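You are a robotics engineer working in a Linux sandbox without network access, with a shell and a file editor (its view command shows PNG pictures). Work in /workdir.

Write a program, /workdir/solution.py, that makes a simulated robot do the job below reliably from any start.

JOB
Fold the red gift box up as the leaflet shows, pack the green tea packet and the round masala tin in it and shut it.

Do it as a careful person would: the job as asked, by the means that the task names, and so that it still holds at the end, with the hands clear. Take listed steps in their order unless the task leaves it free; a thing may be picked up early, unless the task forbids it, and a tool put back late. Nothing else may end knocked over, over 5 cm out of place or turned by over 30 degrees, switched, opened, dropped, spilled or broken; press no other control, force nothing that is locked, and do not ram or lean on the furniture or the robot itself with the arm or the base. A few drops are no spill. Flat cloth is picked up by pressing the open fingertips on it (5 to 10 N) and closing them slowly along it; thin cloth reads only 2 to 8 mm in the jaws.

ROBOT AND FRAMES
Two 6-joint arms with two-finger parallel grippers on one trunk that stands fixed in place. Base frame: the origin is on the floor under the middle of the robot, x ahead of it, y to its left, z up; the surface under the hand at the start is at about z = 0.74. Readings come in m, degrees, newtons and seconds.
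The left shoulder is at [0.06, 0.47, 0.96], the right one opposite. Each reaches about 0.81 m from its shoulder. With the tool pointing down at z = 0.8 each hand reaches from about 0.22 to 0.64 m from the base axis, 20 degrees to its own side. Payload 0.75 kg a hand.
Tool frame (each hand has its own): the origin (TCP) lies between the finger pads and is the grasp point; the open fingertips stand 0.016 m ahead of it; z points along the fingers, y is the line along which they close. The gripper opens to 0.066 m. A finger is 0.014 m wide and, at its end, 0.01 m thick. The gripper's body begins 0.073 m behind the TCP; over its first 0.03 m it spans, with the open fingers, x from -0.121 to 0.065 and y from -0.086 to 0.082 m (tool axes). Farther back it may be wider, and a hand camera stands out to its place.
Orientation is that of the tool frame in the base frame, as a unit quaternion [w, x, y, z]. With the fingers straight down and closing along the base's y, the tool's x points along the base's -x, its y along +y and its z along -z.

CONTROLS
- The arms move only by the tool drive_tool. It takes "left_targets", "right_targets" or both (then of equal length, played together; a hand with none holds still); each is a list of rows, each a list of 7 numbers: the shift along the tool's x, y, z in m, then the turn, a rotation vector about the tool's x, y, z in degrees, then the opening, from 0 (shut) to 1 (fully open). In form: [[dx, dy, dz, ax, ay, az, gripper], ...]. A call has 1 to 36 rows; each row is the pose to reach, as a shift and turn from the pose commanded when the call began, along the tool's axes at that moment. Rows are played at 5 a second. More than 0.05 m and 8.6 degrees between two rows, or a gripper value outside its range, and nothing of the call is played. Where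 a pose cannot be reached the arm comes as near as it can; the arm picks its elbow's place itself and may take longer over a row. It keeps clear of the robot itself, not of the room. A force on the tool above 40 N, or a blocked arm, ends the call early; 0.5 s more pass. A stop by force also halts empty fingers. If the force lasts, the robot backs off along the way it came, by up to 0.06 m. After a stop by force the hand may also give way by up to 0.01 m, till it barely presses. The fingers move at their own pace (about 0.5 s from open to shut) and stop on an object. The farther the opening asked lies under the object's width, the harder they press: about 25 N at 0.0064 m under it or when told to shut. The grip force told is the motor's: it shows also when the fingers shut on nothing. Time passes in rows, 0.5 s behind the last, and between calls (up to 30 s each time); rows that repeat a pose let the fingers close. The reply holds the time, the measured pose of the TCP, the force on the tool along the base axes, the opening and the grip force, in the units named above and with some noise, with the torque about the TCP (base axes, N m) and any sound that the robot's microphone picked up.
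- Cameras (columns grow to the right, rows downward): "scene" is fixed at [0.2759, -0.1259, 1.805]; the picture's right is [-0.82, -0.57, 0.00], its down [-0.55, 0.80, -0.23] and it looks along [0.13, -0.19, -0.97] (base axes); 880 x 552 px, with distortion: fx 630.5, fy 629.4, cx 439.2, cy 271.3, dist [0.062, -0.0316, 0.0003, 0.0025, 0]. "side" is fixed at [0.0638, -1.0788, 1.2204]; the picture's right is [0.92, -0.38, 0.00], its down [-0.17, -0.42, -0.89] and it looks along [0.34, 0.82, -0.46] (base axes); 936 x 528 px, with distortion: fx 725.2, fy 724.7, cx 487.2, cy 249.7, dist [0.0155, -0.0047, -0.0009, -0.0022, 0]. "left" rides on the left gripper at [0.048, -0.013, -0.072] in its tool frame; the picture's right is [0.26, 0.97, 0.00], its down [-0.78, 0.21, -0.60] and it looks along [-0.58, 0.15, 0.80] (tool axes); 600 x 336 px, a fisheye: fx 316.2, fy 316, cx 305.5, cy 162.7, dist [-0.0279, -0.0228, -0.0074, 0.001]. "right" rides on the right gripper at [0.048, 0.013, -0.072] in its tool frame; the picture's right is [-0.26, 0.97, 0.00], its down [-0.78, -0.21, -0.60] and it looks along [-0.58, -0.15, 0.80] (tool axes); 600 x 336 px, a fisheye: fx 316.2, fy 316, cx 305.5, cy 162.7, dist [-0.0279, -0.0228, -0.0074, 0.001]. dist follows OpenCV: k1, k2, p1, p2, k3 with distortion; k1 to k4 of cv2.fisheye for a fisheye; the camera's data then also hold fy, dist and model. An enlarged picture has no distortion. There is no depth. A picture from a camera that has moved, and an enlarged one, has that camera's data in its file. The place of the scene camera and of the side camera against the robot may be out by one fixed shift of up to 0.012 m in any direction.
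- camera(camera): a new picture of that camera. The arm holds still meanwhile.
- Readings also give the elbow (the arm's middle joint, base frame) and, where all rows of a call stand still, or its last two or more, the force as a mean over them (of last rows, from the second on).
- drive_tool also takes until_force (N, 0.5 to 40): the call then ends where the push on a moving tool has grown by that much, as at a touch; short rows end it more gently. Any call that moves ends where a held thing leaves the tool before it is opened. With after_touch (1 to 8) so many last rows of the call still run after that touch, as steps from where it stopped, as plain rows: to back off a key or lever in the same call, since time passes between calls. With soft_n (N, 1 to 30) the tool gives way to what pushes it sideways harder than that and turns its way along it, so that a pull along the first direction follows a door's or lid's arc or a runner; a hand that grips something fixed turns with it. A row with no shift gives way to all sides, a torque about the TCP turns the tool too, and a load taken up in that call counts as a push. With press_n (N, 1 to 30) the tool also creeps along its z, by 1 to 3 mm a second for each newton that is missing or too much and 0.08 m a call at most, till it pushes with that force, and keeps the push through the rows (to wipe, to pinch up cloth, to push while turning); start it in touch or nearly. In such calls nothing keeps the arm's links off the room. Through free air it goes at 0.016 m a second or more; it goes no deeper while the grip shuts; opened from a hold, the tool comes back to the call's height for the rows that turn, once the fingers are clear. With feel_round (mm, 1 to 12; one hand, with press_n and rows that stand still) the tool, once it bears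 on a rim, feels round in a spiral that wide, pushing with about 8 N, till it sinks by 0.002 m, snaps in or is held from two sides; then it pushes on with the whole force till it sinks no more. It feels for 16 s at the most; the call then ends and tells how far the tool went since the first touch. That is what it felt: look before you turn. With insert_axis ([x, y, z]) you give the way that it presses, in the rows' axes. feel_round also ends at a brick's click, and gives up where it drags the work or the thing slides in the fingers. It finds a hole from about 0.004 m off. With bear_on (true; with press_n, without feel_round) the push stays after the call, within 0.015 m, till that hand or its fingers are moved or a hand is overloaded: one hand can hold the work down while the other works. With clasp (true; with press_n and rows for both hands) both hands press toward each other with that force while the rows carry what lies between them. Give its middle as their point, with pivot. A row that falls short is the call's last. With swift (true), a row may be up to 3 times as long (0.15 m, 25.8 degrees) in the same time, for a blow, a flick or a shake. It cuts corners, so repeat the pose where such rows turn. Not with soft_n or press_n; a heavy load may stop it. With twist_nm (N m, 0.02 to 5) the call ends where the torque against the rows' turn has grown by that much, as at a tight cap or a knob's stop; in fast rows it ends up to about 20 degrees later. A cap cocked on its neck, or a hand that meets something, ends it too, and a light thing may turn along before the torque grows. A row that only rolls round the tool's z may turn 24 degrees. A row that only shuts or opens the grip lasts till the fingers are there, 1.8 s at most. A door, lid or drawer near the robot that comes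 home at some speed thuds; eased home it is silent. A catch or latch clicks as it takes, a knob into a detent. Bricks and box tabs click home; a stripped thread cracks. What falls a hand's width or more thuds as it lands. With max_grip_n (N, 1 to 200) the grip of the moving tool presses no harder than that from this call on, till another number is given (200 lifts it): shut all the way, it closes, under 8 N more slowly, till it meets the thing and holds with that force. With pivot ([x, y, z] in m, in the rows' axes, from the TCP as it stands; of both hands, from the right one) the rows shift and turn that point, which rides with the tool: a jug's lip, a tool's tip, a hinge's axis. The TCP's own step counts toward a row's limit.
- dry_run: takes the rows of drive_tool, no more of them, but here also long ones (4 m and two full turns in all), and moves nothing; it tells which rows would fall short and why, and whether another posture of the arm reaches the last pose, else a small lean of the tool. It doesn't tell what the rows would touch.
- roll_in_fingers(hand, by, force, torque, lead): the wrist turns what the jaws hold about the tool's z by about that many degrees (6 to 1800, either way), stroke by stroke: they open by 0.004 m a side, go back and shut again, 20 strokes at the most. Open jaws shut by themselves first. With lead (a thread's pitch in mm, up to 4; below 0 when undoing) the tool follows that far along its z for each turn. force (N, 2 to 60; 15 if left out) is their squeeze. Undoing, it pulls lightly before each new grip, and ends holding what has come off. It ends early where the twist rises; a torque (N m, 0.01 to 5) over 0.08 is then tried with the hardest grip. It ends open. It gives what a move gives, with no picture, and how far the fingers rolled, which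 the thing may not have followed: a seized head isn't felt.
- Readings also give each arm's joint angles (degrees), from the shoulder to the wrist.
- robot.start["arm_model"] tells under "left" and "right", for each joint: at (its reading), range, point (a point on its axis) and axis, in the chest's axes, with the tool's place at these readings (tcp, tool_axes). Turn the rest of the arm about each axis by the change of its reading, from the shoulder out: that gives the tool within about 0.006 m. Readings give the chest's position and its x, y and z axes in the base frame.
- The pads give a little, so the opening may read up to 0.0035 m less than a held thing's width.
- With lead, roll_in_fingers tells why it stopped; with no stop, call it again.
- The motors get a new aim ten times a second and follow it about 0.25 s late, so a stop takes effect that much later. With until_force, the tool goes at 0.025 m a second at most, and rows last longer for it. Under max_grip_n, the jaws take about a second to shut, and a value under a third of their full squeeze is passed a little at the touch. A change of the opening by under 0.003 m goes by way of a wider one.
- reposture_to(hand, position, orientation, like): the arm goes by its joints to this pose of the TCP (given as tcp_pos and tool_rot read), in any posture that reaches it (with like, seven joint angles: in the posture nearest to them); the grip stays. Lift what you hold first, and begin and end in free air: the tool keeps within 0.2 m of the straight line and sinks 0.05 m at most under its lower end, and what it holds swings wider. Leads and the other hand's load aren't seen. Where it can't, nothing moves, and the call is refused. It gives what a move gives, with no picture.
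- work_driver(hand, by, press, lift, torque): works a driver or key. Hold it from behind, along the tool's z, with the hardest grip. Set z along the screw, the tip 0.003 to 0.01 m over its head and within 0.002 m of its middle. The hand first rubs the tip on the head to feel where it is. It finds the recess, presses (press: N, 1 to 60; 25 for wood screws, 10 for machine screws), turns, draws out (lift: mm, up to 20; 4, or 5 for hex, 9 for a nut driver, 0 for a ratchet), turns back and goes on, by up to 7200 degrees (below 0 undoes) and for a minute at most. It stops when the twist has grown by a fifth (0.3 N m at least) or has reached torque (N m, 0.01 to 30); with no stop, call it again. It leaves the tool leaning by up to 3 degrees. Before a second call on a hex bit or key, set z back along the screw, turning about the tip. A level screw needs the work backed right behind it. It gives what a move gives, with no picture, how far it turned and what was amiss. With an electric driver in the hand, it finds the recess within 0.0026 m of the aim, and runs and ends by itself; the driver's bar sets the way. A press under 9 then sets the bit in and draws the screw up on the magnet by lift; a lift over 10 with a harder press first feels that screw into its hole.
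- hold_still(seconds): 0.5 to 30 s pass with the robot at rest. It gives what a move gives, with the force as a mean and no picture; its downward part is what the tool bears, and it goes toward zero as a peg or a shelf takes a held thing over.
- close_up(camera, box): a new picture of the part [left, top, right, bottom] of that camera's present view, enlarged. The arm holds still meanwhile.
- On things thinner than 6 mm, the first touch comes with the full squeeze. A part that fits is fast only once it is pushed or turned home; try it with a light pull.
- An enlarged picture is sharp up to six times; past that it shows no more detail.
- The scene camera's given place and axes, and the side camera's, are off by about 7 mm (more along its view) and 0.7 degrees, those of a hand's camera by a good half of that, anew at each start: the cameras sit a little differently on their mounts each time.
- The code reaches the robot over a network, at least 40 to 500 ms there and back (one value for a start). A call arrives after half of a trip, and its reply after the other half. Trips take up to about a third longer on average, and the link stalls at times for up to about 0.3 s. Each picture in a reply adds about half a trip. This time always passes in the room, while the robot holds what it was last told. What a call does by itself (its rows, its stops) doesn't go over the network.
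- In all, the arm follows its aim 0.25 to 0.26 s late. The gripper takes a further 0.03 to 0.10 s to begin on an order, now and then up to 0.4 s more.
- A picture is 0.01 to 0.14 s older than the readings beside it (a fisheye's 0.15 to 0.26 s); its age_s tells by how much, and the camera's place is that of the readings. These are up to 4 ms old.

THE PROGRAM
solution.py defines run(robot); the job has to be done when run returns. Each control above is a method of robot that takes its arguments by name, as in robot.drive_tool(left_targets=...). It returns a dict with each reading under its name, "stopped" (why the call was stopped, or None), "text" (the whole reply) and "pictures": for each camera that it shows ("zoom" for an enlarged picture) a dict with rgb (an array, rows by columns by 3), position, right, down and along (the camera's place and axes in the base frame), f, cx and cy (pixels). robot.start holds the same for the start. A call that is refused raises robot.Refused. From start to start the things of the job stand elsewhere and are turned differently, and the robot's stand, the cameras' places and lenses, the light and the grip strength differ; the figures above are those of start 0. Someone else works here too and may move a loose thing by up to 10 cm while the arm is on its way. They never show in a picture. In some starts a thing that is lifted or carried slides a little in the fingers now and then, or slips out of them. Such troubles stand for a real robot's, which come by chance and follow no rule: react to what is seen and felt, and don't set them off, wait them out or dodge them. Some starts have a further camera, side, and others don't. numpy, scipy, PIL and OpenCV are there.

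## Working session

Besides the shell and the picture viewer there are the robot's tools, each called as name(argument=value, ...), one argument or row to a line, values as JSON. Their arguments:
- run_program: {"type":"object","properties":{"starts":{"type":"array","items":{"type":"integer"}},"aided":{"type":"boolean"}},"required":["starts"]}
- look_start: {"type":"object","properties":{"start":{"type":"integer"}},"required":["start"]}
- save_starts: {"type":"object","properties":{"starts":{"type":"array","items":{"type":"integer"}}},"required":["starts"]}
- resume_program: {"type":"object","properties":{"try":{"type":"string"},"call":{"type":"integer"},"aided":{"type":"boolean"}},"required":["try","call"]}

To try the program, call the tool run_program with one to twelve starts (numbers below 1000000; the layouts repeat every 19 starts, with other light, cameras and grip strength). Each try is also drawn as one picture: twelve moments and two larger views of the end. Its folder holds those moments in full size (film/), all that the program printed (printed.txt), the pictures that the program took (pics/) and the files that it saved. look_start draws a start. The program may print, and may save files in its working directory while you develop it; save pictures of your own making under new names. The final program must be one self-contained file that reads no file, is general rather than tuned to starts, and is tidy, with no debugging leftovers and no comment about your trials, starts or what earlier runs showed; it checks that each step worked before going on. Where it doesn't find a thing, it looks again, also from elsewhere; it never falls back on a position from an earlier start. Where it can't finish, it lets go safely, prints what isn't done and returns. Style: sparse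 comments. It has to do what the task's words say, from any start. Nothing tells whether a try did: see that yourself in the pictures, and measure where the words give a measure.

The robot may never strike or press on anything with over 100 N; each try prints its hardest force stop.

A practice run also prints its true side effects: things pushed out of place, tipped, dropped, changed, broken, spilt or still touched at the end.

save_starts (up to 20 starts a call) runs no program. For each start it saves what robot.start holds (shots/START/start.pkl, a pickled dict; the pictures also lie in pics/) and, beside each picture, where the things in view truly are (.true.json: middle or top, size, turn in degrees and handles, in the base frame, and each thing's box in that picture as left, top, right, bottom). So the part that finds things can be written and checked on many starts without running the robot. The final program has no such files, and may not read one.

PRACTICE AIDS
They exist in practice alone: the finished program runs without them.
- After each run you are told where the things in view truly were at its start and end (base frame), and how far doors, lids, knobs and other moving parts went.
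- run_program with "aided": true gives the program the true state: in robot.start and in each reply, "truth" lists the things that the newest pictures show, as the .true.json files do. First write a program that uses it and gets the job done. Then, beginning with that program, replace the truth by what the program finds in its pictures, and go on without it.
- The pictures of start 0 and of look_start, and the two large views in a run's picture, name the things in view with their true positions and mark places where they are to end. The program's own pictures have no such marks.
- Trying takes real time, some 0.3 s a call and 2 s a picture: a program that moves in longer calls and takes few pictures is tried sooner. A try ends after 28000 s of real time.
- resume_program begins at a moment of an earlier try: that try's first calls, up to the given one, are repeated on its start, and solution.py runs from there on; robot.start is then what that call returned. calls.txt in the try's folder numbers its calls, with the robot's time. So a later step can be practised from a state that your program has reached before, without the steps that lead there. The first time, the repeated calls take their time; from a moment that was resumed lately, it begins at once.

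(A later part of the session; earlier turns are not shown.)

run_program(
  starts=[4,15,10],
  aided=true,
)

```text
start 4: the program ran to its end; ended at 330 s after 179 calls; force stops 1, the hardest at 40 N; side effects: none; picture: runs/073_start4/film.png
truly, at the start (base frame, m): red gift box middle [0.424, -0.071, 0.747], turned -139.0 degrees; green tea packet middle [0.298, 0.289, 0.754], turned -87.0 degrees; red gift box inside top [0.426, -0.074, 0.748], turned -139.0 degrees; round masala tin middle [0.539, 0.296, 0.754], turned 106.0 degrees; red gift box right front ear middle [0.287, -0.078, 0.747], turned to -0.0 degrees (shut 90.0, open 0.0); red gift box left front ear middle [0.452, 0.063, 0.747], turned to -0.0 degrees (shut 90.0, open 0.0); red gift box right outer wall middle [0.336, -0.146, 0.747], turned to 0.0 degrees (shut 90.0, open 0.0); red gift box right wall top middle [0.312, -0.166, 0.747], turned to -0.0 degrees (shut 90.0, open 0.0); red gift box front wall middle [0.369, -0.007, 0.747], turned to 0.0 degrees (shut 90.0, open 0.0); red gift box right inner wall middle [0.289, -0.186, 0.747], turned to -0.0 degrees (shut 90.0, open 0.0); red gift box right back ear middle [0.396, -0.205, 0.747], turned to 0.0 degrees (shut 90.0, open 0.0); grey work board middle [0.453, -0.003, 0.743], turned -91.0 degrees; red gift box left wall top middle [0.535, 0.024, 0.747], turned to -0.0 degrees (shut 90.0, open 0.0); red gift box left outer wall middle [0.511, 0.004, 0.747], turned to 0.0 degrees (shut 90.0, open 0.0); red gift box left inner wall middle [0.558, 0.044, 0.747], turned to -0.0 degrees (shut 90.0, open 0.0); red gift box back wall middle [0.479, -0.136, 0.747], turned to -0.0 degrees (shut 90.0, open 0.0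)
truly, at the end (base frame, m): red gift box middle [0.453, -0.104, 0.747], turned -136.0 degrees; green tea packet middle [0.298, 0.289, 0.754], turned -87.0 degrees; red gift box inside top [0.455, -0.107, 0.748], turned -136.0 degrees; round masala tin middle [0.539, 0.296, 0.754], turned 106.0 degrees; red gift box front wall middle [0.394, -0.043, 0.747], turned to 0.4 degrees (shut 90.0, open 0.0); red gift box right front ear middle [0.317, -0.119, 0.747], turned to 0.1 degrees (shut 90.0, open 0.0); red gift box right outer wall middle [0.37, -0.184, 0.747], turned to 0.0 degrees (shut 90.0, open 0.0); grey work board middle [0.453, -0.003, 0.743], turned -91.0 degrees; red gift box right wall top middle [0.347, -0.206, 0.747], turned to 0.0 degrees (shut 90.0, open 0.0); red gift box left front ear middle [0.472, 0.031, 0.747], turned to 0.1 degrees (shut 90.0, open 0.0); red gift box right inner wall middle [0.325, -0.227, 0.747], turned to -0.0 degrees (shut 90.0, open 0.0); red gift box back wall middle [0.512, -0.165, 0.747], turned to -0.0 degrees (shut 90.0, open 0.0); red gift box left outer wall middle [0.535, -0.024, 0.747], turned to 0.1 degrees (shut 90.0, open 0.0); red gift box right back ear middle [0.433, -0.239, 0.747], turned to 0.1 degrees (shut 90.0, open 0.0); red gift box left wall top middle [0.558, -0.002, 0.747], turned to -0.0 degrees (shut 90.0, open 0.0); red gift box left back ear middle [0.588, -0.089, 0.747], turned to 0.0 degrees (shut 90.0, open 0.0)
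truly, parts that move: red gift box right front ear turns from 90 (shut) to 0 (open) degrees: -0 at the start, -0 to 0.1 on the way, 0.1 at the end; red gift box left front ear turns from 90 (shut) to 0 (open) degrees: -0 at the start, -0 to 0.1 on the way, 0.1 at the end; red gift box right outer wall turns from 90 (shut) to 0 (open) degrees: 0 at the start, 0 to 0.2 on the way, 0 at the end; red gift box right wall top turns from 90 (shut) to 0 (open) degrees: -0 at the start, -0 to 0.1 on the way, 0 at the end; red gift box front wall turns from 90 (shut) to 0 (open) degrees: 0 at the start, 0 to 11.4 on the way, 0.4 at the end; red gift box right inner wall turns from 90 (shut) to 0 (open) degrees: -0 at the start, -0 to -0 on the way, -0 at the end; red gift box right back ear turns from 90 (shut) to 0 (open) degrees: 0 at the start, 0 to 0.1 on the way, 0.1 at the end; red gift box left wall top turns from 90 (shut) to 0 (open) degrees: -0 at the start, -0.1 to -0 on the way, -0 at the end

start 15: the program ran to its end; ended at 261 s after 193 calls; force stops 1, the hardest at 40 N; side effects: none; picture: runs/073_start15/film.png
truly, at the start (base frame, m): red gift box middle [0.458, -0.163, 0.747], turned 153.0 degrees; green tea packet middle [0.392, 0.211, 0.754], turned 59.0 degrees; red gift box inside top [0.456, -0.166, 0.748], turned 153.0 degrees; round masala tin middle [0.31, 0.088, 0.754], turned 177.0 degrees; red gift box back wall middle [0.418, -0.238, 0.747], turned to -0.0 degrees (shut 90.0, open 0.0); red gift box right back ear middle [0.323, -0.187, 0.747], turned to 0.0 degrees (shut 90.0, open 0.0); red gift box lid middle [0.38, -0.313, 0.747], turned to -0.0 degrees (shut 90.0, open 0.0); grey work board middle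 [0.453, -0.165, 0.743], turned -89.0 degrees; red gift box right lid wing middle [0.291, -0.269, 0.747], turned to 0.0 degrees (shut 90.0, open 0.0); red gift box right outer wall middle [0.355, -0.11, 0.747], turned to 0.0 degrees (shut 90.0, open 0.0); red gift box left back ear middle [0.515, -0.287, 0.747], turned to 0.0 degrees (shut 90.0, open 0.0); red gift box right wall top middle [0.328, -0.096, 0.747], turned to -0.0 degrees (shut 90.0, open 0.0); red gift box left lid wing middle [0.467, -0.36, 0.747], turned to 0.0 degrees (shut 90.0, open 0.0); red gift box right front ear middle [0.4, -0.039, 0.747], turned to -0.0 degrees (shut 90.0, open 0.0); red gift box tuck flap middle [0.343, -0.384, 0.747], turned to -0.0 degrees (shut 90.0, open 0.0); red gift box left outer wall middle [0.56, -0.216, 0.747], turned to 0.0 degrees (shut 90.0, open 0.0)
truly, at the end (base frame, m): red gift box middle [0.431, -0.224, 0.747], turned 161.0 degrees; green tea packet middle [0.392, 0.211, 0.754], turned 59.0 degrees; red gift box inside top [0.43, -0.228, 0.748], turned 161.0 degrees; round masala tin middle [0.31, 0.088, 0.754], turned 177.0 degrees; red gift box front wall middle [0.458, -0.144, 0.747], turned to 0.4 degrees (shut 90.0, open 0.0); grey work board middle [0.453, -0.165, 0.743], turned -89.0 degrees; red gift box right front ear middle [0.355, -0.111, 0.747], turned to 0.2 degrees (shut 90.0, open 0.0); red gift box right outer wall middle [0.322, -0.188, 0.747], turned to 0.0 degrees (shut 90.0, open 0.0); red gift box right wall top middle [0.292, -0.178, 0.747], turned to 0.0 degrees (shut 90.0, open 0.0); red gift box left front ear middle [0.56, -0.18, 0.747], turned to 0.1 degrees (shut 90.0, open 0.0); red gift box right inner wall middle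 [0.263, -0.168, 0.747], turned to 0.0 degrees (shut 90.0, open 0.0); red gift box left outer wall middle [0.54, -0.261, 0.747], turned to 0.0 degrees (shut 90.0, open 0.0); red gift box back wall middle [0.404, -0.305, 0.747], turned to 0.0 degrees (shut 90.0, open 0.0); red gift box right back ear middle [0.302, -0.269, 0.747], turned to 0.1 degrees (shut 90.0, open 0.0); red gift box left wall top middle [0.569, -0.271, 0.747], turned to 0.2 degrees (shut 90.0, open 0.0); red gift box left back ear middle [0.507, -0.338, 0.747], turned to 0.2 degrees (shut 90.0, open 0.0)
truly, parts that move: red gift box back wall turns from 90 (shut) to 0 (open) degrees: -0 at the start, -0 to 0.1 on the way, 0 at the end; red gift box right back ear turns from 90 (shut) to 0 (open) degrees: 0 at the start, 0 to 0.1 on the way, 0.1 at the end; red gift box lid turns from 90 (shut) to 0 (open) degrees: -0 at the start, -0 to -0 on the way, -0 at the end; red gift box right lid wing turns from 90 (shut) to 0 (open) degrees: 0 at the start, 0 to 0 on the way, 0 at the end; red gift box right outer wall turns from 90 (shut) to 0 (open) degrees: 0 at the start, 0 to 0.2 on the way, 0 at the end; red gift box left back ear turns from 90 (shut) to 0 (open) degrees: 0 at the start, 0 to 0.2 on the way, 0.2 at the end; red gift box right wall top turns from 90 (shut) to 0 (open) degrees: -0 at the start, -0.1 to -0 on the way, 0 at the end; red gift box left lid wing turns from 90 (shut) to 0 (open) degrees: 0 at the start, 0 to 0 on the way, 0 at the end

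start 10: the program ran to its end; ended at 259 s after 191 calls; force stops 0; side effects: none; picture: runs/073_start10/film.png
truly, at the start (base frame, m): red gift box middle [0.303, -0.187, 0.747], turned -158.0 degrees; green tea packet middle [0.579, 0.129, 0.754], turned 48.0 degrees; red gift box inside top [0.305, -0.191, 0.748], turned -158.0 degrees; round masala tin middle [0.47, 0.064, 0.754], turned -68.0 degrees; grey work board middle [0.371, -0.204, 0.743], turned -135.0 degrees; red gift box left outer wall middle [0.41, -0.144, 0.747], turned to 0.0 degrees (shut 90.0, open 0.0); red gift box back wall middle [0.335, -0.266, 0.747], turned to -0.0 degrees (shut 90.0, open 0.0); red gift box left back ear middle [0.435, -0.224, 0.747], turned to 0.0 degrees (shut 90.0, open 0.0); red gift box left wall top middle [0.439, -0.133, 0.747], turned to -0.0 degrees (shut 90.0, open 0.0); red gift box left inner wall middle [0.468, -0.121, 0.747], turned to -0.0 degrees (shut 90.0, open 0.0); red gift box left front ear middle [0.372, -0.07, 0.747], turned to -0.0 degrees (shut 90.0, open 0.0); red gift box front wall middle [0.272, -0.109, 0.747], turned to 0.0 degrees (shut 90.0, open 0.0); red gift box left lid wing middle [0.459, -0.308, 0.747], turned to 0.0 degrees (shut 90.0, open 0.0); red gift box lid middle [0.367, -0.344, 0.747], turned to -0.0 degrees (shut 90.0, open 0.0); red gift box right back ear middle [0.234, -0.305, 0.747], turned to 0.0 degrees (shut 90.0, open 0.0); red gift box right outer wall middle [0.197, -0.23, 0.747], turned to 0.0 degrees (shut 90.0, open 0.0)
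truly, at the end (base frame, m): red gift box middle [0.317, -0.22, 0.747], turned -159.0 degrees; green tea packet middle [0.579, 0.129, 0.754], turned 48.0 degrees; red gift box inside top [0.319, -0.223, 0.748], turned -159.0 degrees; round masala tin middle [0.47, 0.064, 0.754], turned -68.0 degrees; red gift box front wall middle [0.287, -0.141, 0.747], turned to 0.6 degrees (shut 90.0, open 0.0); red gift box left front ear middle [0.388, -0.103, 0.747], turned to 0.2 degrees (shut 90.0, open 0.0); grey work board middle [0.371, -0.204, 0.743], turned -135.0 degrees; red gift box left outer wall middle [0.425, -0.178, 0.747], turned to 0.1 degrees (shut 90.0, open 0.0); red gift box left wall top middle [0.454, -0.167, 0.747], turned to -0.0 degrees (shut 90.0, open 0.0); red gift box right front ear middle [0.186, -0.181, 0.747], turned to 0.1 degrees (shut 90.0, open 0.0); red gift box left inner wall middle [0.482, -0.156, 0.747], turned to -0.1 degrees (shut 90.0, open 0.0); red gift box back wall middle [0.348, -0.299, 0.747], turned to 0.0 degrees (shut 90.0, open 0.0); red gift box right outer wall middle [0.21, -0.261, 0.747], turned to 0.1 degrees (shut 90.0, open 0.0); red gift box left back ear middle [0.448, -0.258, 0.747], turned to 0.0 degrees (shut 90.0, open 0.0); red gift box right wall top middle [0.181, -0.273, 0.747], turned to 0.2 degrees (shut 90.0, open 0.0); red gift box right back ear middle [0.247, -0.337, 0.747], turned to 0.1 degrees (shut 90.0, open 0.0)
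truly, parts that move: red gift box left outer wall turns from 90 (shut) to 0 (open) degrees: 0 at the start, 0 to 0.1 on the way, 0.1 at the end; red gift box back wall turns from 90 (shut) to 0 (open) degrees: -0 at the start, -0 to 0.1 on the way, 0 at the end; red gift box left back ear turns from 90 (shut) to 0 (open) degrees: 0 at the start, 0 to 0.1 on the way, 0 at the end; red gift box left wall top turns from 90 (shut) to 0 (open) degrees: -0 at the start, -0.1 to -0 on the way, -0 at the end; red gift box left inner wall turns from 90 (shut) to 0 (open) degrees: -0 at the start, -0.1 to -0 on the way, -0.1 at the end; red gift box left front ear turns from 90 (shut) to 0 (open) degrees: -0 at the start, -0 to 0.2 on the way, 0.2 at the end; red gift box front wall turns from 90 (shut) to 0 (open) degrees: 0 at the start, -1.2 to 11.9 on the way, 0.6 at the end; red gift box left lid wing turns from 90 (shut) to 0 (open) degrees: 0 at the start, 0 to 0 on the way, 0 at the end
```

```bash
cd /workdir; for d in runs/073*; do echo $d; cut -c1-160 $d/log.txt | tail -n +3 | sort -s -k1,3; done
```

```text
runs/073_start10
END
lim12 r0 s3| L-1.05 N24 T-0.6>-0.6 uA-7.2>-7.0 uB58.0 zB0.4 w65.0/12 | 1.2:9.7,60.5/0,18,7 FAIL
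lim12 r0 s3| L-1.05 N24 T-0.7>-0.7 uA-7.0>-6.6 uB58.2 zB0.5 w64.8/11 | 0.8:10.1,59.8/0,18,7 FAIL
lim12 r0 s3| L-1.30 N22 T-0.4>-0.2 uA-6.5>-6.1 uB58.1 zB0.4 w64.2/11 | 0.8:10.6,59.6/0,19,5 FAIL
lim14 r0 s0| L-1.55 N24 T-0.2>-0.4 uA-7.0>-6.6 uB58.0 zB0.4 w64.6/12 | 0.3:9.6,53.3/0,20,4 FAIL
lim14 r0 s0| L-1.30 N21 T-0.3>-0.4 uA-7.4>-7.2 uB57.7 zB0.5 w64.9/12 | 0.8:10.1,57.2/0,16,4 FAIL
lim14 r0 s0| L-1.30 N22 T-0.2>-0.3 uA-6.6>-5.3 uB57.7 zB0.4 w63.0/13 | 1.0:8.7,53.8/0,19,3 FAIL
lim14 r12 s0| L-1.05 N23 T-0.2>-0.9 uA-5.4>-4.1 uB58.4 zB-0.0 w62.5/12 | 11.7:-1.1,58.4/11,16,5 OK
lim14 r12 s0| L-0.80 N23 T-0.7>-0.8 uA-6.9>-7.0 uB57.6 zB0.1 w64.6/12 | 0.8:9.1,55.4/0,20,3 FAIL
lim14 r12 s0| L-0.80 N22 T-0.6>-0.8 uA-5.7>-5.1 uB58.6 zB0.1 w63.7/14 | 11.9:-0.8,61.8/13,20,5 OK
lim6 r0 s0| L-1.30 N20 T-0.2>-0.5 uA-5.7>-5.8 uB58.0 zB0.4 w63.8/6 | 0.8:9.4,53.7/0,15,5 FAIL
lim6 r0 s0| L-1.55 N20 T0.1>0.2 uA-6.3>-5.6 uB58.6 zB0.2 w64.2/5 | 11.9:-0.2,63.9/6,16,5 OK
lim6 r0 s0| L-1.55 N21 T-0.1>-0.3 uA-5.4>-4.7 uB59.5 zB0.4 w64.2/4 | 0.3:10.0,53.4/0,16,4 FAIL
lim7 r12 s0| L-0.55 N22 T-0.3>-0.7 uA-7.3>-6.9 uB57.6 zB0.3 w64.5/7 | 1.0:8.7,54.1/0,17,1 FAIL
lim7 r12 s0| L0.20 N20 T0.0>-0.1 uA-7.0>-6.6 uB57.3 zB1.8 w63.9/4 | 0.0:9.3,53.1/0,16,0 FAIL
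lim7 r12 s0| L-0.80 N21 T-0.3>-0.8 uA-6.4>-5.9 uB58.7 zB0.0 w64.6/6 | 0.6:9.2,54.6/0,17,2 FAIL
runs/073_start15
   TROUBLE (24, 14, 0, 0) a hand was stopped
  STOP 154 stopped in row 2 (right hand): the force on the tool passed its limit at 40 N (the readings are from after the
END
lim12 r0 s3| L-1.30 N23 T0.1>-0.4 uA-6.1>-5.2 uB58.5 zB0.1 w63.7/12 | 0.1:10.6,58.2/0,20,14 FAIL
lim12 r0 s3| L-1.80 N21 T-0.7>-0.2 uA-4.2>-3.2 uB58.7 zB0.3 w61.9/12 | 0.3:10.3,57.3/0,16,12 FAIL
lim12 r0 s3| L-1.30 N24 T-0.5>-0.8 uA-6.2>-6.0 uB57.5 zB0.3 w63.5/12 | 0.0:10.6,58.2/0,18,12 FAIL
lim14 r0 s0| L-0.55 N25 T-0.9>-0.6 uA-6.8>-6.8 uB56.7 zB0.2 w63.5/12 | 11.0:-0.1,62.9/15,20,13 OK
lim14 r0 s0| L-1.05 N24 T-0.8>-0.4 uA-6.8>-6.1 uB57.4 zB-0.0 w63.5/15 | 0.2:9.0,52.8/0,21,8 FAIL
lim14 r12 s0| L-1.30 N24 T-0.4>-0.2 uA-6.7>-6.0 uB57.5 zB-0.2 w63.5/12 | 0.3:8.9,54.2/0,18,9 FAIL
lim14 r12 s0| L0.20 N23 T-0.2>-0.2 uA-6.5>-3.7 uB52.3 zB1.3 w56.0/7 | 0.1:9.2,52.8/0,17,10 FAIL
lim14 r12 s0| L-1.30 N23 T0.1>-0.2 uA-8.1>-5.7 uB56.6 zB-0.2 w62.3/13 | 0.0:9.4,53.6/0,20,7 FAIL
lim6 r0 s0| L-1.30 N22 T-0.5>-0.7 uA-7.2>-7.0 uB57.6 zB0.1 w64.6/5 | 0.4:8.7,52.5/0,21,4 FAIL
lim6 r0 s0| L-1.80 N22 T-0.1>-0.1 uA-6.5>-6.0 uB58.1 zB0.2 w64.1/5 | 0.3:9.5,56.1/1,21,3 FAIL
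lim6 r0 s0| L0.20 N21 T0.1>-0.2 uA-7.9>-8.0 uB56.2 zB1.9 w64.2/4 | 0.5:9.8,56.6/0,16,10 FAIL
lim7 r12 s0| L-1.05 N21 T-0.8>-0.8 uA-6.6>-6.7 uB57.8 zB0.2 w64.5/6 | 0.1:9.4,54.6/0,18,1 FAIL
lim7 r12 s0| L-1.55 N20 T-0.0>-0.1 uA-6.4>-5.6 uB57.9 zB-0.3 w63.5/5 | 11.2:-0.5,62.8/8,16,10 OK
lim7 r12 s0| L-1.30 N21 T0.1>-0.3 uA-6.6>-6.1 uB58.2 zB-0.3 w64.3/7 | 11.3:-0.3,63.4/4,17,11 OK
runs/073_start4
   TROUBLE (24, 14, 0, 0) a hand was stopped
  STOP 32 stopped in row 2 (right hand): the force on the tool passed its limit at 40 N (the readings are from after the
END
lim12 r0 s3| L-1.30 N22 T-0.1>-0.2 uA-6.1>-4.9 uB57.7 zB1.0 w62.6/10 | 0.3:11.2,58.6/0,20,3 FAIL
lim12 r0 s3| L-1.55 N22 T-0.2>-0.2 uA-7.1>-6.0 uB56.8 zB0.9 w62.8/10 | 0.3:10.7,58.3/0,18,4 FAIL
lim12 r0 s3| L-1.80 N22 T-0.1>-0.1 uA-6.6>-6.0 uB57.2 zB0.9 w63.2/10 | 0.3:11.4,59.5/0,17,3 FAIL
lim14 r0 s0| L-1.30 N21 T-0.1>-0.5 uA-7.8>-7.2 uB57.5 zB1.0 w64.7/12 | 1.0:9.5,53.3/0,17,3 FAIL
lim14 r0 s0| L-1.55 N22 T-0.2>-0.4 uA-6.8>-5.9 uB57.0 zB1.1 w62.9/11 | 11.4:0.5,62.5/12,19,4 OK
lim14 r12 s0| L-1.05 N23 T0.0>-0.4 uA-6.9>-5.7 uB56.8 zB1.0 w62.5/12 | 10.2:0.6,62.1/11,19,3 OK
lim14 r12 s0| L-1.30 N22 T-0.1>-0.6 uA-4.1>-2.5 uB58.3 zB0.8 w60.8/12 | 0.0:10.2,56.3/0,19,3 FAIL
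lim14 r12 s0| L-1.30 N24 T0.0>-0.2 uA-6.9>-5.4 uB57.8 zB0.7 w63.2/12 | 10.6:0.4,62.6/12,18,3 OK
lim6 r0 s0| L-1.55 N21 T-0.2>-0.2 uA-6.4>-5.6 uB58.3 zB0.9 w63.9/4 | 0.5:9.8,53.6/0,19,4 FAIL
lim6 r0 s0| L-1.30 N21 T-0.3>-0.6 uA-8.2>-7.9 uB56.5 zB0.9 w64.4/6 | 0.2:10.7,55.0/0,18,2 FAIL
lim6 r0 s0| L-1.05 N22 T-0.4>-0.7 uA-6.9>-6.3 uB57.4 zB0.9 w63.7/4 | 0.6:10.0,54.6/0,19,1 FAIL
lim7 r12 s0| L-1.05 N21 T0.1>-0.4 uA-6.8>-6.0 uB57.9 zB0.8 w63.9/9 | 0.4:9.6,55.0/0,17,3 FAIL
lim7 r12 s0| L-1.05 N22 T-0.3>-0.5 uA-7.1>-6.5 uB57.8 zB0.8 w64.3/7 | 10.5:0.8,63.7/4,17,4 OK
lim7 r12 s0| L-1.30 N21 T0.0>-0.2 uA-6.6>-6.0 uB58.0 zB0.7 w64.0/4 | 11.0:0.6,63.5/9,17,3 OK
```

```bash
cd /workdir; ls; wc -l src/*.py
```

```text
an1.py
an2.py
an3.py
an4.py
calib
e1.py
e10.py
e11.py
e12.py
e13.py
e14.py
e15.py
e16.py
e17.py
e18.py
e19.py
e2.py
e20.py
e21.py
e22.py
e23.py
e24.py
e25.py
e26.py
e27.py
e28.py
e29.py
e3.py
e30.py
e31.py
e32.py
e33.py
e34.py
e35.py
e36.py
e37.py
e38.py
e39.py
e4.py
e40.py
e41.py
e42.py
e43.py
e44.py
e5.py
e50.py
e51.py
e52.py
e53.py
e54.py
e55.py
e6.py
e60.py
e61.py
e62.py
e7.py
e8.py
e9.py
ed.py
fits.pkl
kin.py
lg.sh
lib0.py
loc.py
log.txt
mk.sh
mkcal.py
mock.py
montage.py
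pics
rect.py
runs
shots
solution.py
src
src_bak_1815
src_old_dev.py
start0
t1.py
t10.py
t10b.py
t11.py
t12.py
t13.py
t14.py
t15.py
t16.py
t17.py
t2.py
t3.py
t4.py
t5.py
t6.py
t7.py
t8.py
t9.py
v
vis.py
   276 src/a_motion.py
   136 src/b_shapes.py
   274 src/c_vision.py
   316 src/d_paths.py
   247 src/e_room.py
    91 src/f_eyes.py
   342 src/g_worker.py
   426 src/h_job.py
   126 src/z_dev.py
  2234 total
```

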